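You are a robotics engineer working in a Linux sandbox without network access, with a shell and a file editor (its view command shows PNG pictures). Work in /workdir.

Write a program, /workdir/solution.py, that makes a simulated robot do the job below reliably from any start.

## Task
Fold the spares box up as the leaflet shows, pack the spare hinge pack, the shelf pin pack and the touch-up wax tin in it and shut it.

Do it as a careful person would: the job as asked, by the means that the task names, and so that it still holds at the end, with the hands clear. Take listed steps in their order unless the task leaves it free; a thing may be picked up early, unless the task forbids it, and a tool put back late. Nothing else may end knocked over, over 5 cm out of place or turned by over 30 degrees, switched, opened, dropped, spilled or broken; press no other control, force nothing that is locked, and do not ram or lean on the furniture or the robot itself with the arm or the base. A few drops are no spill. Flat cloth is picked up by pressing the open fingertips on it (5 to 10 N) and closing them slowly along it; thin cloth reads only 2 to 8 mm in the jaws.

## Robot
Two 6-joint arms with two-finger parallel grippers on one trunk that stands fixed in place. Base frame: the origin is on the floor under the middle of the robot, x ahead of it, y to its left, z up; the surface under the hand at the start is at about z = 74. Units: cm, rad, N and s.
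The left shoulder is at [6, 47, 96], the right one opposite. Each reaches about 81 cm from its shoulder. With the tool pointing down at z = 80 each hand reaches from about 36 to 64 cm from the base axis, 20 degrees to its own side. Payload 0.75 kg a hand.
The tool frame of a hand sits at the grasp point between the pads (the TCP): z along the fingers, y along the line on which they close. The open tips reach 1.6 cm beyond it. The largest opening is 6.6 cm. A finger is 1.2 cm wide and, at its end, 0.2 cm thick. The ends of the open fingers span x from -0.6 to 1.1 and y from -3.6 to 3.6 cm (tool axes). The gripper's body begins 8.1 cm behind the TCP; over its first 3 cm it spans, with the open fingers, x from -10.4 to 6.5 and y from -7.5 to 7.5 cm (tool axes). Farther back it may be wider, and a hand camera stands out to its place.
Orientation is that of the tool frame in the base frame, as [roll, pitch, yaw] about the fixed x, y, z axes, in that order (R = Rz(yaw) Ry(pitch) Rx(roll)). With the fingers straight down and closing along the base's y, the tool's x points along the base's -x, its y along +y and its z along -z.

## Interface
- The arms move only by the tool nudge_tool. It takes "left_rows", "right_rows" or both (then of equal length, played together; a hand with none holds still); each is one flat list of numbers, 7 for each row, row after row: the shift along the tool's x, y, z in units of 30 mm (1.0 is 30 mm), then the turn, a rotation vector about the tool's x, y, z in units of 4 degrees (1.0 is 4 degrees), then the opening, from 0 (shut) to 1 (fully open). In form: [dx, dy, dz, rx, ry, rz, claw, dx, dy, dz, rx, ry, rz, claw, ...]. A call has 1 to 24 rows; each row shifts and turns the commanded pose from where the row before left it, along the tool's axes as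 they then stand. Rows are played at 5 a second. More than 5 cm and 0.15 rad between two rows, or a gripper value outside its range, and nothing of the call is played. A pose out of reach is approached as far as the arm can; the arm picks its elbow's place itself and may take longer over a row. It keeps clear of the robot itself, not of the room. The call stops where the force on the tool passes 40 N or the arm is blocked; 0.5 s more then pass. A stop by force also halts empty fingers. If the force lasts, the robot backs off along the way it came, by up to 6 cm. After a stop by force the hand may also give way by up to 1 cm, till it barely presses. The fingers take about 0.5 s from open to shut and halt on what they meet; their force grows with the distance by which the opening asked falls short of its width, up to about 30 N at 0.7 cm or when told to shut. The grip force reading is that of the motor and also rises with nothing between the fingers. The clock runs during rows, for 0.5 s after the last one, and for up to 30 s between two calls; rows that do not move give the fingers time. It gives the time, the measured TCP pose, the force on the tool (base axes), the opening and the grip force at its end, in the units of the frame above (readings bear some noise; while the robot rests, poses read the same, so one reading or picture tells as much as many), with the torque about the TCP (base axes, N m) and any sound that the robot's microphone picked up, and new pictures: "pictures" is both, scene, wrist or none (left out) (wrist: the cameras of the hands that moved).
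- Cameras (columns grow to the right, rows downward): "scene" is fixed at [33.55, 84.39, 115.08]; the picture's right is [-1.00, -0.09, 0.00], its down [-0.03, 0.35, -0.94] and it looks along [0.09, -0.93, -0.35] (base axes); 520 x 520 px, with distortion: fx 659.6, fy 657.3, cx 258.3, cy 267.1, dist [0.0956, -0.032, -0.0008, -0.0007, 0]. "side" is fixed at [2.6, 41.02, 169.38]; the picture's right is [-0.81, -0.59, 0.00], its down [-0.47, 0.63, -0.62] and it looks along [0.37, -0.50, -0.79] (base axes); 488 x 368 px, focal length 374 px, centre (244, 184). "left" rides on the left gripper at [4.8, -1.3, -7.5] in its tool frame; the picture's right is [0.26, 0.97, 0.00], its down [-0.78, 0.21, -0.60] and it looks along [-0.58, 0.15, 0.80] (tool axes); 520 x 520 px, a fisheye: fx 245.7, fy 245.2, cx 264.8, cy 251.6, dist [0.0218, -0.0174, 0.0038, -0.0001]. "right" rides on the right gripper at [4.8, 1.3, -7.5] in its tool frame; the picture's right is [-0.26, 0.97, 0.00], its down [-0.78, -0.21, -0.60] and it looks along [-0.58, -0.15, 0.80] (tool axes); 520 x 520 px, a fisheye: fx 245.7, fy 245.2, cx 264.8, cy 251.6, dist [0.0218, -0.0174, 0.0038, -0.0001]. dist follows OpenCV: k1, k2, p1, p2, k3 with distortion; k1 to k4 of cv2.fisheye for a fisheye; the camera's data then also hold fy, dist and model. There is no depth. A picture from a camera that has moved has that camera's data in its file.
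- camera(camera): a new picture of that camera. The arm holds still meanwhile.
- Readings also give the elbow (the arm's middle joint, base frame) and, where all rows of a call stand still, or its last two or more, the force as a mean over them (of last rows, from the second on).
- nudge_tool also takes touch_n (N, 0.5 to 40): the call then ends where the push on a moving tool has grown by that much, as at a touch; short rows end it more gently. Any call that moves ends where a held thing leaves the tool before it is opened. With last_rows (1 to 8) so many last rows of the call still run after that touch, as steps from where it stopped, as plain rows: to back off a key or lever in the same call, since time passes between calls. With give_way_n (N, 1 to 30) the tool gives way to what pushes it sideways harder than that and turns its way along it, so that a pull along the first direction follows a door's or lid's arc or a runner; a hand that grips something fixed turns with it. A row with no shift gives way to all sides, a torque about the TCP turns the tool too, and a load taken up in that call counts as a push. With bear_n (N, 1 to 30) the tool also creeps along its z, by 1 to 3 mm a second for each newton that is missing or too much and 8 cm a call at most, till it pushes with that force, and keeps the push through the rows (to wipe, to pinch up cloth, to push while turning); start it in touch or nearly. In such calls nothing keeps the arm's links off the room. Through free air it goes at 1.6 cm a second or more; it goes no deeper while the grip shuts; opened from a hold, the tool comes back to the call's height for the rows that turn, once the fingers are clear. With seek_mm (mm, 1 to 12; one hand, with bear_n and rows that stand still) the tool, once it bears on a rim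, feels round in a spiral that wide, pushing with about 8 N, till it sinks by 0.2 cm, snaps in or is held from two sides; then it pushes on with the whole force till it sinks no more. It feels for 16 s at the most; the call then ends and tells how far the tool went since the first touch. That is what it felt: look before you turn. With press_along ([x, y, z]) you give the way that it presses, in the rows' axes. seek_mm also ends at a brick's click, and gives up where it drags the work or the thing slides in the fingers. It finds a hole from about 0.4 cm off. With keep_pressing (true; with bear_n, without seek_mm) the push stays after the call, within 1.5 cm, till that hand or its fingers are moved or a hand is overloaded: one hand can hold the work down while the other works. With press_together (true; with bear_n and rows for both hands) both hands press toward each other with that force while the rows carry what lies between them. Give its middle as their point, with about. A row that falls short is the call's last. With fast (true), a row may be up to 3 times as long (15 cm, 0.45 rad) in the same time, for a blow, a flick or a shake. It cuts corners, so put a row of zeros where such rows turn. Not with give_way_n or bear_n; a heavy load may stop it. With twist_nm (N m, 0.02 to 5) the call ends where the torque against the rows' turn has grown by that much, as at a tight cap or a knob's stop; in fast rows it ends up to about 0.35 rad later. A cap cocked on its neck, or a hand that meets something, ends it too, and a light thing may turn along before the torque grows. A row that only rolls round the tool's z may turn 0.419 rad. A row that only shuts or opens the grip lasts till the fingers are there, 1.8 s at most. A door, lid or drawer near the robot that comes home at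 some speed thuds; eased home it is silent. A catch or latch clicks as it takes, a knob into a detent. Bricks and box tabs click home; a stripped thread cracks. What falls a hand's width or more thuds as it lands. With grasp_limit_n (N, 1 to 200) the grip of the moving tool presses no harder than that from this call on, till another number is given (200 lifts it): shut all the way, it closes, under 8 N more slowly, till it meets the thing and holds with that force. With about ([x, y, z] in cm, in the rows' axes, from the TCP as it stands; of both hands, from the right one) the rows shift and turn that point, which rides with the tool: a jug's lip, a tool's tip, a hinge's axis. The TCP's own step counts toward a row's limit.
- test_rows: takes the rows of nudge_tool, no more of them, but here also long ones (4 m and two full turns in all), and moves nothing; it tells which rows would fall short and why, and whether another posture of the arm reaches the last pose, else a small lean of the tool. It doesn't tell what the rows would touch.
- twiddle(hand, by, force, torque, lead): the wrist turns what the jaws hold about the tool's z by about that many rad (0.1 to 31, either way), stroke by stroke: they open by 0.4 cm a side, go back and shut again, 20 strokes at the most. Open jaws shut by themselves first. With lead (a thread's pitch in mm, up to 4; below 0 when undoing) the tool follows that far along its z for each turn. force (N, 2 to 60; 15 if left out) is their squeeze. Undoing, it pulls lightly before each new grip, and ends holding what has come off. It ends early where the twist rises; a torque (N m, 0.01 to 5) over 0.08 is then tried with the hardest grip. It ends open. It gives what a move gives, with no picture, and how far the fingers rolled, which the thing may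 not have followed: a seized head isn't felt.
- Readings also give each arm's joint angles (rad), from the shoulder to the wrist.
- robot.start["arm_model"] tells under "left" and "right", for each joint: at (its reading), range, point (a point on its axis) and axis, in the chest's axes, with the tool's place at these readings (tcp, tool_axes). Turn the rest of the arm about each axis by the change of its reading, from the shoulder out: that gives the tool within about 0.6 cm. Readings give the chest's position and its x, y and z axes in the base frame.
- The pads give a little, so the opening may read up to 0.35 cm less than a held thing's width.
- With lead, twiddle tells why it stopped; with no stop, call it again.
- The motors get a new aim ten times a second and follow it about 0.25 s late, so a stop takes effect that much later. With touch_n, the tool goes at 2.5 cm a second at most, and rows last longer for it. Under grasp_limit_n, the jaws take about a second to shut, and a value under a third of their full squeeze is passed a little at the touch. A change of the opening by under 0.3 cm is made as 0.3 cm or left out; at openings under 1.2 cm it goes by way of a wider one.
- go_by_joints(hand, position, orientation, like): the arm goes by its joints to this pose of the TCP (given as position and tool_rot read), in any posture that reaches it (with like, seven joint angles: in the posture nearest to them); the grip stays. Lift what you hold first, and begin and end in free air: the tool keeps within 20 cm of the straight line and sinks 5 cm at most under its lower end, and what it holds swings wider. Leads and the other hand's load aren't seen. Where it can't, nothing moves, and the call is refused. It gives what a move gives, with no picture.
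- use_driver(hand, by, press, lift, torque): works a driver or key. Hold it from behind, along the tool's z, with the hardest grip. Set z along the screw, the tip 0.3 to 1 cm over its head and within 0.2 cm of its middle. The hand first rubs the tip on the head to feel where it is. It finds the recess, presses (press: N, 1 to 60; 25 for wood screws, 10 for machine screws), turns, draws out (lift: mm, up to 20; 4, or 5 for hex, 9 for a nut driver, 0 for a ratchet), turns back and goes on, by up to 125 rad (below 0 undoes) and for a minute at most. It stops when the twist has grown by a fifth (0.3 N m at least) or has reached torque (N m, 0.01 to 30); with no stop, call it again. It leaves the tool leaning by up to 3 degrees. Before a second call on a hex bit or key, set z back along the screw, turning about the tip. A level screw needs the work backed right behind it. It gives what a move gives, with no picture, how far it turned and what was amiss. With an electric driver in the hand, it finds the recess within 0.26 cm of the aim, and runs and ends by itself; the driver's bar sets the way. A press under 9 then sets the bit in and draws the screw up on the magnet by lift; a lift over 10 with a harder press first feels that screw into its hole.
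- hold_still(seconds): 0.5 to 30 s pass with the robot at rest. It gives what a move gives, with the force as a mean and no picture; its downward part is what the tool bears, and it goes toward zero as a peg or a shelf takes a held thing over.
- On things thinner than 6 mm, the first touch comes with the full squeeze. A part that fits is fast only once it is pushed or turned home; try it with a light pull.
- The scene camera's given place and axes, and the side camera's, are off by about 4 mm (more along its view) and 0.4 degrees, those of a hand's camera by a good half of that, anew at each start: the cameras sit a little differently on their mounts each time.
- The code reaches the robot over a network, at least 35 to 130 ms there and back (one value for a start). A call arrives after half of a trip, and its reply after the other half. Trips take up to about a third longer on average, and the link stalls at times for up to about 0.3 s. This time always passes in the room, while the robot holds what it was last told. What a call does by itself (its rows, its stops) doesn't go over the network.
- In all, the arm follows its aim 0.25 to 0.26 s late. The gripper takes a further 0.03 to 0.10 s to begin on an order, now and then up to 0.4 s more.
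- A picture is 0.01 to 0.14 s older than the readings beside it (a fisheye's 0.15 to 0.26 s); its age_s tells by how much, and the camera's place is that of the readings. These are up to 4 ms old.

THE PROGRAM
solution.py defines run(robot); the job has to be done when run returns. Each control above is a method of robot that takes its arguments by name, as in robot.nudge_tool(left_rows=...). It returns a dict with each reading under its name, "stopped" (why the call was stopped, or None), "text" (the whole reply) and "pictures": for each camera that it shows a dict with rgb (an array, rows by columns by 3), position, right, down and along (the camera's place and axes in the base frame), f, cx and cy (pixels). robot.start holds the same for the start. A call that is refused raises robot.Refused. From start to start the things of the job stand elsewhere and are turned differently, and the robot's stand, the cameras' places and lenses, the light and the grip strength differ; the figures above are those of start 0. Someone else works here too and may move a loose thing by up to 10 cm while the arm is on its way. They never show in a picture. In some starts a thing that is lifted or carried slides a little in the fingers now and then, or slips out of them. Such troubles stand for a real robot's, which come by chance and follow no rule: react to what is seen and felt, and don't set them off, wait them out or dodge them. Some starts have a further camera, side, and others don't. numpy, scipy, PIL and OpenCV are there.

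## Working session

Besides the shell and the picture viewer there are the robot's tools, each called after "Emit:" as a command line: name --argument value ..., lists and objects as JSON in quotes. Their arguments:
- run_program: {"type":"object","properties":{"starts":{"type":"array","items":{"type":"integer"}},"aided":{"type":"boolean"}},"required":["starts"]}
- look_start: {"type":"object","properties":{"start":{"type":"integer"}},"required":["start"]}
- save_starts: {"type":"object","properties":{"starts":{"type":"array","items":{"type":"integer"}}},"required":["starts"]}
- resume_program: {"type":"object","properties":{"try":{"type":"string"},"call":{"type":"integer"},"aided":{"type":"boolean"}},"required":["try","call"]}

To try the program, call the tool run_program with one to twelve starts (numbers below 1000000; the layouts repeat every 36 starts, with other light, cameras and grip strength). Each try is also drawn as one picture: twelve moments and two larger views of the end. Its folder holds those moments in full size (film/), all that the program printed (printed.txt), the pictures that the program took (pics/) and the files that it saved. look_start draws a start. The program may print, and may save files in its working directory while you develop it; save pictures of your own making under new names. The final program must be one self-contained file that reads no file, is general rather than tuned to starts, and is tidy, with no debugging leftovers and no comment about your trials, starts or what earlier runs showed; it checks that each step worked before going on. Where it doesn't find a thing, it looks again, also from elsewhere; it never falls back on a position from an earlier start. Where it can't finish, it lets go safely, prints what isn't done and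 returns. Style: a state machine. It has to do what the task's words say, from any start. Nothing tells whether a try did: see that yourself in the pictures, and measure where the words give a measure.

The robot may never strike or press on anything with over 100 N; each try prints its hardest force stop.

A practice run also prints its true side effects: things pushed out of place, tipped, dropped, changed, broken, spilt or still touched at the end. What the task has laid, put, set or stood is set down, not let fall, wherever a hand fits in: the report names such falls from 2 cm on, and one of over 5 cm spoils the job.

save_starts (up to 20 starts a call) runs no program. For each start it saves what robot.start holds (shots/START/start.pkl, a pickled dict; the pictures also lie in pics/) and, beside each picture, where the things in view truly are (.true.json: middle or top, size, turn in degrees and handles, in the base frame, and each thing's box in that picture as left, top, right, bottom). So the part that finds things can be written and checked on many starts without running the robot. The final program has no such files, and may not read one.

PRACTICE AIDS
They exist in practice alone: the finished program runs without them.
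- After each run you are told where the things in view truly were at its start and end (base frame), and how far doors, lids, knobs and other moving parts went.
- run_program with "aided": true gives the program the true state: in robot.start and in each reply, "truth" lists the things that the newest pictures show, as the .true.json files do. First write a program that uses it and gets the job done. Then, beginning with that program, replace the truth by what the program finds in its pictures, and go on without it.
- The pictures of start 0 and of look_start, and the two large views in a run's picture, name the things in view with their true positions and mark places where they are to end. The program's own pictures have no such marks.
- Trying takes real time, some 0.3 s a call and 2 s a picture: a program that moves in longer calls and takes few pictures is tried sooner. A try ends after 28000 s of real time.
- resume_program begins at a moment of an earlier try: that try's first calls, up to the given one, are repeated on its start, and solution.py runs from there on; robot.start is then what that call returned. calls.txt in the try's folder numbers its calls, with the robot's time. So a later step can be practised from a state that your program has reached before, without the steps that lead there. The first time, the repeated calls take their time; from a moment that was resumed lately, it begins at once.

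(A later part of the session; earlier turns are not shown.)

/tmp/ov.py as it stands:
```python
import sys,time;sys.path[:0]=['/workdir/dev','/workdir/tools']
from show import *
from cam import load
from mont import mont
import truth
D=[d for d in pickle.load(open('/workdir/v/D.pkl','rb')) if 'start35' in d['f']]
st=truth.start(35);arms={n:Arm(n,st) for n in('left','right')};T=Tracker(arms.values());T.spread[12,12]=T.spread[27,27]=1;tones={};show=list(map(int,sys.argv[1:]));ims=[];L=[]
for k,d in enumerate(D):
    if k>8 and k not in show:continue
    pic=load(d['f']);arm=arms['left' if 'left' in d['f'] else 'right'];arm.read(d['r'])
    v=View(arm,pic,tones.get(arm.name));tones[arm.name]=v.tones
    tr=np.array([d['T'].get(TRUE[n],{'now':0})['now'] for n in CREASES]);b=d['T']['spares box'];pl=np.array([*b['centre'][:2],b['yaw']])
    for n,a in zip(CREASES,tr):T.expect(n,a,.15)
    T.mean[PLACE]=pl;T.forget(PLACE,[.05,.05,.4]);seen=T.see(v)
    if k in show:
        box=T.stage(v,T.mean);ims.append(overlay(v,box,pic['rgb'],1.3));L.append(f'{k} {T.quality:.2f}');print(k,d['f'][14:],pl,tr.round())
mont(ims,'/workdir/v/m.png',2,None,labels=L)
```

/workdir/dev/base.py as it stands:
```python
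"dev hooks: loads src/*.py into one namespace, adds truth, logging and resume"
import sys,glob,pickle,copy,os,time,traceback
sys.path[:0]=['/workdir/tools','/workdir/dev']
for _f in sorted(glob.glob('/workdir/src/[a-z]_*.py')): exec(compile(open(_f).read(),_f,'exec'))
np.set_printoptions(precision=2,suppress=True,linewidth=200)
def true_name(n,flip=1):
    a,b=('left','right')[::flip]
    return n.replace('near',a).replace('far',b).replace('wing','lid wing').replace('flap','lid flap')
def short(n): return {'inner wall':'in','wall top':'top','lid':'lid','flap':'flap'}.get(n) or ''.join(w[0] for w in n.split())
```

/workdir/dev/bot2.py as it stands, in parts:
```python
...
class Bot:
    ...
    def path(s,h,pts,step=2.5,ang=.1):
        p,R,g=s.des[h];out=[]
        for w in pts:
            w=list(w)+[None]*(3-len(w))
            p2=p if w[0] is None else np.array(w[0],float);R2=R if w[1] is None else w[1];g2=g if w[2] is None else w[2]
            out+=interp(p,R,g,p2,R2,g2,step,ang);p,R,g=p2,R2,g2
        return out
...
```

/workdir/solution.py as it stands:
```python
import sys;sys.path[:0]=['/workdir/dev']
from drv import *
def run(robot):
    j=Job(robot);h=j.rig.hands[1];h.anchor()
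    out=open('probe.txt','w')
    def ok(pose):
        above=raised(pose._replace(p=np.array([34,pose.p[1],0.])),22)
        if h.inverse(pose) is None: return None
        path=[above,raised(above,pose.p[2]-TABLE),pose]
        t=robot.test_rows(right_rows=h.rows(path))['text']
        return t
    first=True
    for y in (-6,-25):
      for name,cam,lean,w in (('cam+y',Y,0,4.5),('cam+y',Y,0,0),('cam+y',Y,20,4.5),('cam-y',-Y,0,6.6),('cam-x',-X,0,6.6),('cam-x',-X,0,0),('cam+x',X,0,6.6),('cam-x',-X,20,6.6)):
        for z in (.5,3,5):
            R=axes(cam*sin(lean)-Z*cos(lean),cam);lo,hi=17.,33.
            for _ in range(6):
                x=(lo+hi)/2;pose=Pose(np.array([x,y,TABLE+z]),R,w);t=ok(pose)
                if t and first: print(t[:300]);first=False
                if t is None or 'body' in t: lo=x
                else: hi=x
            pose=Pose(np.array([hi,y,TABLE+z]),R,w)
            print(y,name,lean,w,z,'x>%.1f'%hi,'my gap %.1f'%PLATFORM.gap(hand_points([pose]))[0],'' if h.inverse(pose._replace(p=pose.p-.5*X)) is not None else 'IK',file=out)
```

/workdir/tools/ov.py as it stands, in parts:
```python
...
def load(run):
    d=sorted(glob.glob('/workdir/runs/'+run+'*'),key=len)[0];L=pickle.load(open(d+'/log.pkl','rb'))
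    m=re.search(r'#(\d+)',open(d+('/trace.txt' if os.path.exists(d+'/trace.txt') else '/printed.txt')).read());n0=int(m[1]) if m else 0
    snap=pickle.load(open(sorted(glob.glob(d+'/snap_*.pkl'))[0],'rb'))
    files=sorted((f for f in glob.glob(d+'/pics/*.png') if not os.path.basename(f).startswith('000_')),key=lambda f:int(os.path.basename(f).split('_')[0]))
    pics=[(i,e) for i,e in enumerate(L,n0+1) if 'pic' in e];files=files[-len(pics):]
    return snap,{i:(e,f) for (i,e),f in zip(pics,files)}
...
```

Emit:
run_program --starts '[1]' --aided true

```text
start 1: the program crashed; ended at 1 s after 1 calls; force stops 0; side effects: none; picture: runs/077_start1/film.png
truly, at the start (base frame, cm): spares box middle [33.0, 1.0, 74.1], turned 14.0 degrees; spare hinge pack middle [36.8, -39.1, 75.2], turned -2.0 degrees; spares box inside top [33.0, 1.2, 74.3], turned 14.0 degrees; shelf pin pack middle [39.2, -27.0, 75.1], turned 11.0 degrees; touch-up wax tin middle [54.0, 29.0, 75.2], turned 139.0 degrees; spares box right back ear middle [42.3, 14.8, 74.1], turned to 0.0 degrees (shut 90.0, open 0.0); spares box right side middle [45.0, 3.9, 74.1], turned to 0.0 degrees (shut 90.0, open 0.0); spares box back wall middle [30.3, 12.0, 74.1], turned to -0.0 degrees (shut 90.0, open 0.0); spares box right lid wing middle [38.6, 25.5, 74.1], turned to 0.0 degrees (shut 90.0, open 0.0); spares box lid middle [27.8, 22.5, 74.1], turned to 0.0 degrees (shut 90.0, open 0.0); box leaflet middle [60.7, -1.7, 87.3], turned -88.0 degrees; spares box inner wall middle [37.1, -15.8, 74.1], turned to -0.0 degrees (shut 90.0, open 0.0); spares box wall top middle [36.4, -12.9, 74.1], turned to -0.0 degrees (shut 90.0, open 0.0); spares box right front ear middle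 [47.6, -7.0, 74.1], turned to -0.0 degrees (shut 90.0, open 0.0); spares box front wall middle [35.7, -10.0, 74.1], turned to -0.0 degrees (shut 90.0, open 0.0); spares box left back ear middle [18.4, 9.0, 74.1], turned to 0.0 degrees (shut 90.0, open 0.0)
truly, at the end (base frame, cm): spares box middle [33.0, 1.0, 74.1], turned 14.0 degrees; spare hinge pack middle [36.8, -39.1, 75.2], turned -2.0 degrees; spares box inside top [33.0, 1.2, 74.3], turned 14.0 degrees; shelf pin pack middle [39.2, -27.0, 75.1], turned 11.0 degrees; touch-up wax tin middle [54.0, 29.0, 75.2], turned 139.0 degrees; spares box right back ear middle [42.3, 14.8, 74.1], turned to 0.0 degrees (shut 90.0, open 0.0); spares box right side middle [45.0, 3.9, 74.1], turned to 0.0 degrees (shut 90.0, open 0.0); spares box back wall middle [30.3, 12.0, 74.1], turned to -0.0 degrees (shut 90.0, open 0.0); spares box right lid wing middle [38.6, 25.5, 74.1], turned to 0.0 degrees (shut 90.0, open 0.0); spares box lid middle [27.8, 22.5, 74.1], turned to 0.0 degrees (shut 90.0, open 0.0); box leaflet middle [60.7, -1.7, 87.3], turned -88.0 degrees; spares box inner wall middle [37.1, -15.8, 74.1], turned to -0.0 degrees (shut 90.0, open 0.0); spares box wall top middle [36.4, -12.9, 74.1], turned to -0.0 degrees (shut 90.0, open 0.0); spares box right front ear middle [47.6, -7.0, 74.1], turned to -0.0 degrees (shut 90.0, open 0.0); spares box front wall middle [35.7, -10.0, 74.1], turned to -0.0 degrees (shut 90.0, open 0.0); spares box left back ear middle [18.4, 9.0, 74.1], turned to 0.0 degrees (shut 90.0, open 0.0)
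truly, parts that move: spares box right back ear turns from 90 (shut) to 0 (open) degrees: 0 at the start, 0 to 0 on the way, 0 at the end; spares box right side turns from 90 (shut) to 0 (open) degrees: 0 at the start, 0 to 0 on the way, 0 at the end; spares box back wall turns from 90 (shut) to 0 (open) degrees: -0 at the start, -0 to -0 on the way, -0 at the end; spares box right lid wing turns from 90 (shut) to 0 (open) degrees: 0 at the start, 0 to 0 on the way, 0 at the end; spares box lid turns from 90 (shut) to 0 (open) degrees: 0 at the start, 0 to 0 on the way, 0 at the end; spares box inner wall turns from 90 (shut) to 0 (open) degrees: -0 at the start, -0 to -0 on the way, -0 at the end; spares box wall top turns from 90 (shut) to 0 (open) degrees: -0 at the start, -0 to -0 on the way, -0 at the end; spares box right front ear turns from 90 (shut) to 0 (open) degrees: -0 at the start, -0 to -0 on the way, -0 at the end
Traceback (most recent call last):
  File "solution.py", line 4, in run
    j=Job(robot);h=j.rig.hands[1];h.anchor()
                                  ~~~~~~~~^^
  File "/workdir/src/a_arm.py", line 239, in anchor
    self.rig.call("go_by_joints", hand=self.name, position=reading[self.name + "_position"],
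    ~~~~~~~~~~~~~^^^^^^^^^^^^^^^^^^^^^^^^^^^^^^^^^^^^^^^^^^^^^^^^^^^^^^^^^^^^^^^^^^^^^^^^^^^
  File "/workdir/src/a_arm.py", line 315, in call
    self.take(reply)
    ~~~~~~~~~^^^^^^^
  File "/workdir/dev/drv.py", line 91, in take
    if hasattr(s.robot,'log'): s.robot.log[-1]['arms']={h.name:dict(aim=h.aim,pose=h.pose,command=h.command,reported=h.reported,load=h.load,trim=h.trim,q=h.angles,offset=h.offset,stand=h.stand,heading=h.heading,meant=h.meant) for h in s.hands}
                               ~~~~~~~~~~~^^^^
TypeError: 'function' object is not subscriptable
```

```bash
cd /workdir && cat runs/077_start1/probe.txt | paste - - - | column -t | cut -c1-200
```

```text
bash: column: command not found
cat: runs/077_start1/probe.txt: No such file or directory
```

```bash
cd /workdir && sed -i "s/j=Job(robot);/j=Job(Spy(robot));/" solution.py && sed -i "s/out=open('probe.txt','w')/out=open('probe.txt','w',buffering=1)/" solution.py
```

```text
(no output)
```

Emit:
run_program --starts '[1]' --aided true

```text
start 1: the program ran to its end; ended at 18 s after 289 calls; force stops 0; side effects: none; picture: runs/078_start1/film.png
truly, at the start (base frame, cm): spares box middle [33.0, 1.0, 74.1], turned 14.0 degrees; spare hinge pack middle [36.8, -39.1, 75.2], turned -2.0 degrees; spares box inside top [33.0, 1.2, 74.3], turned 14.0 degrees; shelf pin pack middle [39.2, -27.0, 75.1], turned 11.0 degrees; touch-up wax tin middle [54.0, 29.0, 75.2], turned 139.0 degrees; spares box right back ear middle [42.3, 14.8, 74.1], turned to 0.0 degrees (shut 90.0, open 0.0); spares box right side middle [45.0, 3.9, 74.1], turned to 0.0 degrees (shut 90.0, open 0.0); spares box back wall middle [30.3, 12.0, 74.1], turned to -0.0 degrees (shut 90.0, open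 0.0); spares box right lid wing middle [38.6, 25.5, 74.1], turned to 0.0 degrees (shut 90.0, open 0.0); spares box lid middle [27.8, 22.5, 74.1], turned to 0.0 degrees (shut 90.0, open 0.0); box leaflet middle [60.7, -1.7, 87.3], turned -88.0 degrees; spares box inner wall middle [37.1, -15.8, 74.1], turned to -0.0 degrees (shut 90.0, open 0.0); spares box wall top middle [36.4, -12.9, 74.1], turned to -0.0 degrees (shut 90.0, open 0.0); spares box right front ear middle [47.6, -7.0, 74.1], turned to -0.0 degrees (shut 90.0, open 0.0); spares box front wall middle [35.7, -10.0, 74.1], turned to -0.0 degrees (shut 90.0, open 0.0); spares box left back ear middle [18.4, 9.0, 74.1], turned to 0.0 degrees (shut 90.0, open 0.0)
truly, at the end (base frame, cm): spares box middle [33.0, 1.0, 74.1], turned 14.0 degrees; spare hinge pack middle [36.8, -39.1, 75.2], turned -2.0 degrees; spares box inside top [33.0, 1.2, 74.3], turned 14.0 degrees; shelf pin pack middle [39.2, -27.0, 75.1], turned 11.0 degrees; touch-up wax tin middle [54.0, 29.0, 75.2], turned 139.0 degrees; spares box right back ear middle [42.3, 14.8, 74.1], turned to 0.0 degrees (shut 90.0, open 0.0); spares box right side middle [45.0, 3.9, 74.1], turned to 0.0 degrees (shut 90.0, open 0.0); spares box back wall middle [30.3, 12.0, 74.1], turned to -0.0 degrees (shut 90.0, open 0.0); spares box right lid wing middle [38.6, 25.5, 74.1], turned to 0.0 degrees (shut 90.0, open 0.0); spares box lid middle [27.8, 22.5, 74.1], turned to 0.0 degrees (shut 90.0, open 0.0); box leaflet middle [60.7, -1.7, 87.3], turned -88.0 degrees; spares box inner wall middle [37.1, -15.8, 74.1], turned to -0.0 degrees (shut 90.0, open 0.0); spares box wall top middle [36.4, -12.9, 74.1], turned to -0.0 degrees (shut 90.0, open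 0.0); spares box right front ear middle [47.6, -7.0, 74.1], turned to -0.0 degrees (shut 90.0, open 0.0); spares box front wall middle [35.7, -10.0, 74.1], turned to -0.0 degrees (shut 90.0, open 0.0); spares box left back ear middle [18.4, 9.0, 74.1], turned to 0.0 degrees (shut 90.0, open 0.0)
truly, parts that move: spares box right back ear turns from 90 (shut) to 0 (open) degrees: 0 at the start, 0 to 0 on the way, 0 at the end; spares box right side turns from 90 (shut) to 0 (open) degrees: 0 at the start, 0 to 0 on the way, 0 at the end; spares box back wall turns from 90 (shut) to 0 (open) degrees: -0 at the start, -0 to -0 on the way, -0 at the end; spares box right lid wing turns from 90 (shut) to 0 (open) degrees: 0 at the start, 0 to 0 on the way, 0 at the end; spares box lid turns from 90 (shut) to 0 (open) degrees: 0 at the start, 0 to 0 on the way, 0 at the end; spares box inner wall turns from 90 (shut) to 0 (open) degrees: -0 at the start, -0 to -0 on the way, -0 at the end; spares box wall top turns from 90 (shut) to 0 (open) degrees: -0 at the start, -0 to -0 on the way, -0 at the end; spares box right front ear turns from 90 (shut) to 0 (open) degrees: -0 at the start, -0 to -0 on the way, -0 at the end
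every row is in reach
```

```bash
cd /workdir && cat runs/078_start1/probe.txt | paste - - - | cut -c1-200
```

```text
-6 cam+y 0 4.5 0.5 x>25.0 my gap 0.5 	-6 cam+y 0 4.5 3 x>23.5 my gap 1.9 	-6 cam+y 0 4.5 5 x>23.0 my gap 1.4 
-6 cam+y 0 0 0.5 x>25.0 my gap 0.5 	-6 cam+y 0 0 3 x>23.5 my gap 2.8 	-6 cam+y 0 0 5 x>23.0 my gap 3.6 
-6 cam+y 20 4.5 0.5 x>25.0 my gap 0.5 	-6 cam+y 20 4.5 3 x>23.5 my gap 1.5 	-6 cam+y 20 4.5 5 x>23.5 my gap 1.9 
-6 cam-y 0 6.6 0.5 x>25.0 my gap 0.5 	-6 cam-y 0 6.6 3 x>23.5 my gap 0.8 	-6 cam-y 0 6.6 5 x>23.0 my gap 0.9 
-6 cam-x 0 6.6 0.5 x>23.5 my gap 0.0 	-6 cam-x 0 6.6 3 x>20.5 my gap 0.6 	-6 cam-x 0 6.6 5 x>19.5 my gap 0.3 
-6 cam-x 0 0 0.5 x>23.5 my gap 0.0 	-6 cam-x 0 0 3 x>20.5 my gap 0.6 	-6 cam-x 0 0 5 x>19.5 my gap 0.3 
-6 cam+x 0 6.6 0.5 x>20.2 my gap 0.4 	-6 cam+x 0 6.6 3 x>20.2 my gap 0.4 	-6 cam+x 0 6.6 5 x>19.5 my gap 0.3 
-6 cam-x 20 6.6 0.5 x>18.0 my gap 0.2 	-6 cam-x 20 6.6 3 x>18.5 my gap 0.7 	-6 cam-x 20 6.6 5 x>18.5 my gap 0.7 
-25 cam+y 0 4.5 0.5 x>25.0 my gap 0.5 	-25 cam+y 0 4.5 3 x>23.5 my gap 1.9 	-25 cam+y 0 4.5 5 x>23.0 my gap 1.4 
-25 cam+y 0 0 0.5 x>25.0 my gap 0.5 	-25 cam+y 0 0 3 x>23.5 my gap 2.8 	-25 cam+y 0 0 5 x>23.0 my gap 3.6 
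-25 cam+y 20 4.5 0.5 x>25.0 my gap 0.5 	-25 cam+y 20 4.5 3 x>23.8 my gap 1.5 	-25 cam+y 20 4.5 5 x>23.5 my gap 1.9 
-25 cam-y 0 6.6 0.5 x>25.0 my gap 0.5 	-25 cam-y 0 6.6 3 x>23.5 my gap 0.8 	-25 cam-y 0 6.6 5 x>23.0 my gap 0.9 
-25 cam-x 0 6.6 0.5 x>23.5 my gap 0.0 	-25 cam-x 0 6.6 3 x>20.2 my gap 0.4 	-25 cam-x 0 6.6 5 x>19.5 my gap 0.3 
-25 cam-x 0 0 0.5 x>23.5 my gap 0.0 	-25 cam-x 0 0 3 x>20.2 my gap 0.4 	-25 cam-x 0 0 5 x>19.5 my gap 0.3 
-25 cam+x 0 6.6 0.5 x>20.2 my gap 0.4 	-25 cam+x 0 6.6 3 x>20.2 my gap 0.4 	-25 cam+x 0 6.6 5 x>19.5 my gap 0.3 
-25 cam-x 20 6.6 0.5 x>18.0 my gap 0.2 	-25 cam-x 20 6.6 3 x>18.5 my gap 0.7 	-25 cam-x 20 6.6 5 x>18.5 my gap 0.7 
```

```bash
cd /workdir && sed -n '/== pack/,$p' runs/073_start8/trace.txt | cut -c1-140 | head -24; python3 - <<'E'
import sys;sys.path[:0]=['/workdir/dev']
from drv import *
for run,name,a,b in (('073_start8','shelf pin pack',770,803),('073_start34','shelf pin pack',0,2000)):
    L=pickle.load(open(f'runs/{run}/log.pkl','rb'));last=None
    for i,e in enumerate(L,1):
        t=e['T'].get(name)
        if t and 'arms' in e:
            c=np.array([*t['centre'],t['yaw']/10])
            if last is None or np.abs(c-last).max()>.3 or e['r']['stopped'] and a<i<b and 'force' in e['r']['stopped']:
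                A=e['arms']['right'];print(run,i,t['centre'],t['yaw'],'hand',A['pose'].p.round(1),A['pose'].R[:,2].round(2),'w%.1f'%e['r']['right_grip_width'],(e['r']['stopped'] or '')[:50])
            last=c
E
```

```text
== pack #749 t=1552 fw=89/90? top=78/80 in=100/100 bw=-0/4 flap=66/65 ns=89/89 nW=93/94 nfe=90/90? nbe=86/86 fs=89/89 fW=92/92 ffe=90/90? fb
#754   sight hinge inf [-0.07 -0.25] 0 
#757   sight hinge 0.07 [-0.24 -0.32] 0 
#761   look r 1p q0.83  @40.2,-7.5,-2 e-0.1,-0.1,-1
#764   sight hinge 0.05 [-0.24 -0.23] 0 
#778   sight hinge 0.04 [-0.05 -0.17] -1 
#781   sight pin 0.06 [-0.24 -0.05] 0 
#781 aside shelf pin pack
#784   sight pin 0.05 [-0.22 -0.06] 0 
#788   sight pin 0.32 [ 1.71 -1.8 ] -52 (4.2, 2.2, 6.0)
#791   sight pin 0.37 [ 1.05 -1.23] -87 (4.2, 2.2, 6.0)
#794   sight pin 0.07 [-0.19 -0.02] 0 
#800 FAULT stopped in row 1 (right hand): the force on the tool passed its limit at 41 N (the readings are from after the stop); the command
== recover #800 t=1637 fw=90/90 top=78/80 in=100/100 bw=2/4? flap=66/65 ns=89/89 nW=93/94 nfe=90/90 nbe=87/86 fs=89/89 fW=92/92? ffe=90/90 f
#808   look l 1p q0.83  @40.4,-7.6,-2 e-0.0,-0.2,-1
== pack #808 t=1651 fw=90/90? top=77/80 in=100/100 bw=3/4 flap=66/65 ns=89/89 nW=94/94 nfe=90/90? nbe=86/86 fs=89/89 fW=92/92 ffe=90/90? fbe
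#812   sight pin 0.08 [-0.22 -0.08] 0 
#812 FAULT can't reach the shelf pin pack ['pack:255', 'grasps:391']
== recover #812 t=1659 fw=90/90 top=77/80 in=100/100 bw=3/4? flap=66/65 ns=89/89 nW=94/94 nfe=90/90 nbe=86/86 fs=89/89 fW=92/92? ffe=90/90 f
#818   look l 1p q0.83  @40.3,-7.7,-2 e-0.1,-0.3,-1
== pack #818 t=1668 fw=90/90? top=76/80 in=100/100 bw=3/4 flap=66/65 ns=89/89 nW=94/94 nfe=90/90? nbe=86/86 fs=89/89 fW=92/92 ffe=90/90? fbe
#822   sight pin 0.07 [-0.3  -0.08] 0 
#822 FAULT can't reach the shelf pin pack ['pack:255', 'grasps:391']
== recover #822 t=1676 fw=90/90 top=76/80 in=100/100 bw=3/4? flap=66/65 ns=89/89 nW=94/94 nfe=90/90 nbe=86/86 fs=89/89 fW=92/92? ffe=90/90 f
073_start8 1 [29.6, -24.0, 75.1] 142.0 hand [ 35.2 -22.4 101.5] [-0.01 -0.01 -1.  ] w6.6 
073_start8 183 [23.1, -31.2, 75.1] 131.0 hand [ 29.5 -24.   77.7] [-0.   -0.01 -1.  ] w6.6 
073_start8 800 [22.1, -31.8, 75.1] 132.0 hand [ 21.9 -31.8  74.6] [-0.27  0.48 -0.83] w4.4 stopped in row 1 (right hand): the force on the to
073_start34 1 [45.8, -21.3, 75.1] -100.0 hand [ 31.7 -15.4 100.1] [-0.01 -0.01 -1.  ] w6.6 
073_start34 95 [50.8, -47.9, 76.4] -101.0 hand [ 51.2 -48.2  75.4] [ 0. -0. -1.] w4.1 
073_start34 96 [50.4, -47.5, 76.3] -101.0 hand [ 50.8 -47.8  75.3] [-0. -0. -1.] w4.1 
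073_start34 98 [50.8, -47.7, 75.5] -101.0 hand [ 51.3 -48.   74.5] [-0. -0. -1.] w4.1 
073_start34 99 [50.8, -47.7, 75.1] -101.0 hand [ 51.3 -48.1  74.5] [ 0. -0. -1.] w5.1 
073_start34 606 [50.8, -47.7, 75.1] -101.0 hand [ 36.3 -10.9  74.5] [ 0.01  0.43 -0.9 ] w0.0 stopped in row 1 (right hand): the force on the to
073_start34 847 [55.7, -49.6, 75.1] -96.0 hand [ 51.2 -47.8  77.8] [-0. -0. -1.] w6.5 
073_start34 848 [56.2, -49.6, 75.1] -96.0 hand [ 51.8 -47.8  76. ] [ 0.02 -0.   -1.  ] w6.4 
073_start34 849 [53.9, -49.3, 76.1] -101.0 hand [ 51.1 -47.9  74.4] [-0.01  0.   -1.  ] w0.0 
073_start34 872 [34.2, -10.2, 78.5] -97.0 hand [ 34.6 -10.4  78.3] [-0. -0. -1.] w2.1 
073_start34 873 [34.1, -10.3, 77.3] -97.0 hand [ 34.5 -10.5  77. ] [-0. -0. -1.] w2.1 
073_start34 874 [34.1, -10.3, 76.4] -97.0 hand [ 34.4 -10.4  76.2] [-0. -0. -1.] w2.1 
```

```bash
cd /workdir && cat tools/iv.py | head -30; python3 tools/iv.py 073_start22 wax 727 730 765
```

```text
"python3 tools/iv.py RUN item call... : item masks -> v/a.png"
import sys;sys.path[:0]=['/workdir/tools']
from ov import *
snap,P=load(sys.argv[1]);ims=[]
for c in sys.argv[3:]:
    e,f=P[int(c)];tr,v,rgb=rebuild(snap,e,f);tr.place_camera(v);it=[i for i in items() if sys.argv[2] in i.name][0]
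    t=e['T'][it.name];px=v.project(np.array([*t['centre'][:2],TABLE+1])).astype(int)
    im=cv2.resize(np.ascontiguousarray(rgb),None,fx=2,fy=2,interpolation=cv2.INTER_NEAREST)
    for o in it.outlines(v): cv2.polylines(im,[(o*2+1).astype(np.int32)],True,(255,255,0))
    s=it.sighting(v);print(c,'%.2f'%s[0],s[3])
    if s[1] is not None: cv2.polylines(im,[cv2.convexHull((v.project(it.corners(*s[1:]))*2+1).astype(np.int32))],True,(255,0,255))
    im=np.pad(im,((200,200),(200,200),(0,0)));ims.append(im[px[1]*2:px[1]*2+400,px[0]*2:px[0]*2+400])
Image.fromarray(np.hstack(ims)).save('/workdir/v/a.png')
727 inf None
730 inf None
765 inf None
```

View /workdir/v/a.png

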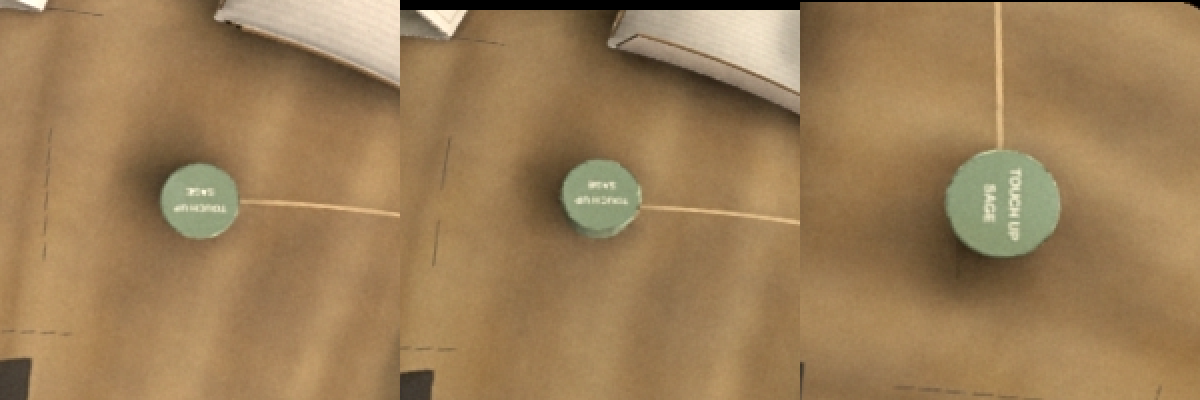

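```bash
cd /workdir; wc -l src/*.py; ls runs | tail -20
```

```text
   357 src/a_arm.py
   174 src/b_box.py
   358 src/c_sight.py
   174 src/d_room.py
   334 src/e_moves.py
   470 src/f_bench.py
   420 src/g_job.py
  2287 total
071_start32
072_start10
072_start14
072_start20
072_start3
072_start32
072_start34
073_start1
073_start14
073_start22
073_start3
073_start31
073_start33
073_start34
073_start8
074_start36
075_start36
076_start31
077_start1
078_start1
```

```bash
cd /workdir; cat src/a_arm.py
```

```text
import copy
import itertools
import re
from collections import Counter, namedtuple
from contextlib import contextmanager, suppress

import cv2
import numpy as np
from scipy.ndimage import map_coordinates, maximum_filter1d
from scipy.optimize import least_squares
from scipy.spatial import cKDTree
from scipy.spatial.transform import Rotation

X, Y, Z = np.eye(3)


class Fault(Exception):
    """A step has not gone as planned."""


def unit(v):
    return np.asarray(v, float) / np.linalg.norm(v)


def cos(degrees):
    return np.cos(np.radians(degrees))


def sin(degrees):
    return np.sin(np.radians(degrees))


def turn(vector):
    """The rotation matrix of a rotation vector (rad)."""
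    return cv2.Rodrigues(np.asarray(vector, float))[0]


def spin(axis, degrees):
    return turn(np.radians(degrees) * np.asarray(axis))


def turn_of(matrix):
    return Rotation.from_matrix(matrix).as_rotvec()


def span(first, last, step):
    """Even steps of at most `step` after `first`, up to and with `last`."""
    count = max(1, int(np.ceil(abs(last - first) / step)))
    return np.linspace(first, last, count + 1)[1:]


# ---------------------------------------------------------------------------------- arms

TIP = 1.6           # from the TCP to the fingertips
OPEN = 6.6          # widest opening
JOINTS = [0, 1, 3, 4, 5, 6]
SOFTNESS = np.array([.003, .002, .003, .008, .008, .01])    # rad per N m
STICTION = np.array([.002, .014, .008, .003, .003, .005])   # rad by which a joint trails

# p: the point between the fingertips, R: the tool's axes, w: the opening
Pose = namedtuple("Pose", "p R w")


def axes(fingers, camera):
    """Tool axes from the way the fingers point and the side that the camera is on."""
    z = unit(fingers)
    x = unit(camera - z * (z @ camera))
    return np.column_stack([x, np.cross(z, x), z])


def between(start, end, t):
    return Pose(start.p + t * (end.p - start.p), start.R @ turn(t * turn_of(start.R.T @ end.R)),
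                start.w + t * (end.w - start.w))


def strides(start, end, step, angle):
    """How many rows of at most `step` cm and `angle` degrees lie between two poses."""
    twist = np.degrees(np.linalg.norm(turn_of(start.R.T @ end.R)))
    return max(1, int(np.ceil(max(np.linalg.norm(end.p - start.p) / step, twist / angle) - 1e-6)))


def glide(start, poses, step=2.5, angle=6.):
    """Straight legs through the poses."""
    rows = []
    for end in poses:
        count = strides(start, end, step, angle)
        rows += [between(start, end, (k + 1) / count) for k in range(count)]
        start = end
    return rows


def subdivide(tracks, step, angle):
    """Tracks of poses that are played together, less their first pose, in rows no longer than this."""
    legs = list(zip(*(zip(track, track[1:]) for track in tracks)))
    counts = [max(strides(*leg, step, angle) for leg in together) for together in legs]
    return [[between(*together[k], (i + 1) / count) for together, count in zip(legs, counts)
             for i in range(count)] for k in range(len(tracks))]


class Arm:
    """Kinematics of one arm, and the commands that make up for its sag and friction."""

    def __init__(self, name, reading):
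        model = reading["arm_model"][name]
        points = np.array(model["point"])[JOINTS] + reading["chest position"]
        hinges = np.array(model["axis"])[JOINTS]
        up = np.sign(hinges[0, 2])
        self.name = name
        self.signs = np.array([up, 1, 1, up, 1, up])
        self.limits = np.array(model["range"])[JOINTS]
        self.shoulder = points[1]
        tcp = np.array(model["tcp"]) + reading["chest position"]
        self.upper = np.linalg.norm(points[2] - points[1])
        self.fore = np.linalg.norm(points[4] - points[2])
        self.hand = np.linalg.norm(tcp - points[4]) + TIP
        rise = points[2] - points[1]
        self.crank = np.arctan2(rise @ np.cross(hinges[1], Z), rise[2]) - model["at"][1]
        self.offset = np.zeros(6)       # true joint angles less those that are read
        self.stand = np.zeros(3)        # how far the arm truly stands from where it is said to
        self.heading = np.zeros(6)      # the way each joint last moved
        self.load = np.zeros(3)         # the force that the hand is to exert
        self.borne = np.zeros(3)        # the force that it has been exerting
        self.trim = np.zeros(3)         # added to the aim where the hand has been found to lag
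        self.read(reading)
        self.command = self.reported
        self.aim = self.pose
        self.meant = self.angles        # the joint angles last aimed at

    def read(self, reading):
        self.angles = np.array(reading[self.name + "_joint angles"])[JOINTS] * self.signs
        self.width = reading[self.name + "_grip_width"]
        self.squeeze = reading[self.name + "_grip_force"]
        R = Rotation.from_euler("xyz", reading[self.name + "_tool_rot"]).as_matrix()
        self.reported = Pose(reading[self.name + "_position"] + TIP * R[:, 2], R, self.width)

    @property
    def pose(self):
        """Where the hand truly is."""
        return Pose(*self.forward(self.angles + self.offset)[:2], self.width)

    def forward(self, q):
        """Fingertip point, tool axes, and a point and the axis of every joint."""
        frames = [np.eye(3)]
        for axis, angle in zip((Z, Y, Y, Z, Y, Z), q):
            frames.append(frames[-1] @ turn(axis * angle))
        shoulder = self.shoulder + self.stand
        elbow = shoulder + frames[2] @ turn(Y * self.crank)[:, 2] * self.upper
        wrist = elbow + frames[3][:, 2] * self.fore
        points = np.array([shoulder, shoulder, elbow, wrist, wrist, wrist])
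        hinges = np.array([f[:, k] for f, k in zip(frames, (2, 1, 1, 2, 1, 2))])
        return wrist + frames[6][:, 2] * self.hand, frames[6], points, hinges

    def inverse(self, pose, margin=.02):
        """Joint angles for a pose, elbow up, or None where it is out of reach."""
        x, y, z = pose.p - self.hand * pose.R[:, 2] - self.shoulder - self.stand
        reach = np.sqrt(x * x + y * y + z * z)
        if not 20 < reach < self.upper + self.fore - .3:
            return None
        slant = np.arctan2(np.hypot(x, y), z)
        excess = (self.upper ** 2 - self.fore ** 2) / reach
        upper = slant - np.arccos((reach + excess) / (2 * self.upper)) - self.crank
        fore = slant + np.arccos((reach - excess) / (2 * self.fore))
        waist = np.arctan2(y, x)
        R = (turn(Z * waist) @ turn(Y * fore)).T @ pose.R
        q = np.array([waist, upper, fore - upper, np.arctan2(R[1, 2], R[0, 2]),
                      np.arccos(np.clip(R[2, 2], -1, 1)), np.arctan2(R[2, 1], -R[2, 0])])
        read = (q - self.offset) * self.signs
        inside = (read > self.limits[:, 0] + margin) & (read < self.limits[:, 1] - margin)
        return q if inside.all() else None

    def solve(self, pose):
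        q = self.inverse(pose)
        if q is None:
            raise Fault(f"the {self.name} hand can't reach {np.round(pose.p, 1)}")
        return q

    def sag(self, q, force):
        """How far the joints give under the arm's weight and a force that the hand exerts."""
        tip, R, points, hinges = self.forward(q)
        elbow, wrist = points[2], points[3]
        weights = ((1, .8, self.shoulder + .7 * (elbow - self.shoulder)),
                   (2, .32, elbow + (wrist - elbow) / 3),
                   (3, .41, wrist + (elbow - wrist) / 6),
                   (4, .12, wrist + 5 * R[:, 2]),
                   (5, .7, tip - 14.1 * R[:, 2] - R[:, 0]))
        moment = np.cross(tip - points, -force)
        for last, mass, centre in weights:
            moment[:last + 1] += np.cross(centre - points[:last + 1], -9.81 * mass * Z)
        return SOFTNESS * (moment * hinges).sum(1) / 100

    def commands(self, path):
        """For each pose of the path, the command that brings the hand there."""
        angles = [self.solve(pose._replace(p=pose.p + self.trim)) for pose in path]
        result = []
        for k, (pose, q) in enumerate(zip(path, angles)):
            self.heading = np.clip(self.heading + (q - self.meant) / .002, -1, 1)
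            self.meant = q
            force = self.borne + (self.load - self.borne) * min(1, (k + 1) / 3)
            asked = q - self.offset - self.sag(q, force) + STICTION * self.heading
            tip, R = self.forward(asked)[:2]
            result.append(Pose(tip - self.stand, R, pose.w))
        self.borne = self.load
        return result

    def rows(self, commands):
        """The commands as the flat list that nudge_tool takes."""
        numbers, last = [], self.command
        for pose in commands:
            shift = (pose.p - TIP * pose.R[:, 2]) - (last.p - TIP * last.R[:, 2])
            numbers += [*(last.R.T @ shift / 3), *(np.degrees(turn_of(last.R.T @ pose.R)) / 4),
                        np.clip(pose.w / OPEN, 0, 1)]
            last = pose
        return [float(n) for n in numbers]

    def sweep(self, start, end):
        """A straight path on which the joints turn evenly."""
        first, last = self.inverse(start), self.solve(end)
        if first is None:
            first = self.angles + self.offset
        count = max(np.abs(last - first).max() / .08, np.linalg.norm(end.p - start.p) / 2.6, 1)
        path = []
        for t in span(0, 1, 1 / count):
            tip, R = self.forward(first + t * (last - first))[:2]
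            pose = Pose(start.p + t * (end.p - start.p), R, start.w + t * (end.w - start.w))
            path.append(pose._replace(p=tip) if self.inverse(pose) is None else pose)
        return path


class Hand(Arm):
    """An arm on the rig, with the simple motions that the steps are made of."""

    def __init__(self, rig, name):
        super().__init__(name, rig.robot.start)
        self.rig = rig

    def anchor(self):
        """Sends the hand to where it is, after which its commanded pose is known exactly."""
        pose, reading = self.reported, self.rig.reading
        self.rig.call("go_by_joints", hand=self.name, position=reading[self.name + "_position"],
                      orientation=reading[self.name + "_tool_rot"], like=reading[self.name + "_joint angles"])
        self.command, self.aim = pose, self.pose._replace(w=self.aim.w)

    def play(self, path, **options):
        self.rig.play({self: path}, **options)

    def go(self, *poses, step=2.5, angle=6., **options):
        self.play(glide(self.aim, poses, step, angle), **options)

    def shift(self, by, **options):
        self.go(self.aim._replace(p=self.aim.p + by), **options)

    def grip(self, width, **options):
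        self.play([self.aim._replace(w=width)], **options)

    def bear(self, force):
        """Makes the hand exert this force where it is."""
        self.load = force
        self.play([self.aim] * 3, rest=0)

    def relax(self):
        self.load = self.trim = np.zeros(3)

    def settle(self, ways, within=.12, least=-.8):
        """Trims the aim till the hand is where it is meant to be, along the given ways."""
        ways = np.atleast_2d(ways)
        for _ in range(3):
            lag = np.clip(ways @ (self.aim.p - self.pose.p), least, .8)
            if np.linalg.norm(lag) < within:
                return
            self.trim = self.trim + lag @ ways
            self.play([self.aim])

    def wait(self, seconds):
        if seconds:
            self.rig.call("hold_still", seconds=seconds)


class Ghost(Hand):
    """Stands in for a hand to find out through which poses a move would take it."""

    def __init__(self):
        self.poses, self.aim, self.width, self.squeeze = [], None, 5., 10.

    @property
    def pose(self):
        return self.aim

    def play(self, path, **options):
        self.poses += path
        self.aim = path[-1]

    def go(self, *poses, **options):
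        self.play(list(poses))

    def settle(self, ways, within=0, least=0):
        pass

    def wait(self, seconds):
        pass


class Rig:
    """Plays paths on the robot and keeps the arms' readings."""

    def __init__(self, robot):
        self.robot, self.reading = robot, robot.start
        self.hands = [Hand(self, name) for name in ("left", "right")]
        self.clicks = 0

    def call(self, control, **arguments):
        try:
            reply = getattr(self.robot, control)(**arguments)
        except self.robot.Refused as refusal:
            raise Fault(str(refusal)) from refusal
        self.take(reply)
        return reply

    def take(self, reply):
        self.reading = reply
        for hand in self.hands:
            hand.read(reply)
        self.clicks += "".join(re.findall("heard:.*", reply["text"])).count("click")

    def play(self, paths, rest=1, carrying=False, **options):
        """Plays a path for each of one or both arms, then `rest` rows at their ends.

        Card that slides out of the jaws ends a call; unless `carrying`, the paths then go on.
        """
        arms, length = list(paths), max(map(len, paths.values())) + rest
        aims = subdivide([[arm.aim] + path + path[-1:] * (length - len(path))
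                          for arm, path in paths.items()], 3, 6.7)
        for arm, path in zip(arms, aims):
            for pose in path:
                arm.solve(pose)
        tracks = subdivide([[arm.command] + arm.commands(path) for arm, path in zip(arms, aims)]
                           + [[arm.aim] + path for arm, path in zip(arms, aims)], 4.6, 8.3)
        commands, aims = dict(zip(arms, tracks)), dict(zip(arms, tracks[len(arms):]))
        first = 0
        while first < len(tracks[0]):
            end = min(first + 24, len(tracks[0]))
            rows = {arm.name + "_rows": arm.rows(commands[arm][first:end]) for arm in arms}
            reply = self.call("nudge_tool", **rows, **options)
            for arm in arms:
                arm.command, arm.aim = commands[arm][end - 1], aims[arm][end - 1]
            trouble = reply["stopped"] or "out of reach" in reply["text"] and "a hand fell short"
            if trouble:
                slid = re.search(r"row (\d+).*left the tool", trouble)
                for arm in paths:
                    arm.command = arm.reported._replace(w=arm.aim.w)
                if slid and not carrying:
                    end = first + int(slid[1]) - 1
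                else:
                    for arm in paths:
                        arm.aim = arm.pose._replace(w=arm.aim.w)
                        arm.load = arm.borne = arm.trim = np.zeros(3)
                    raise Fault(trouble)
            first = end
```

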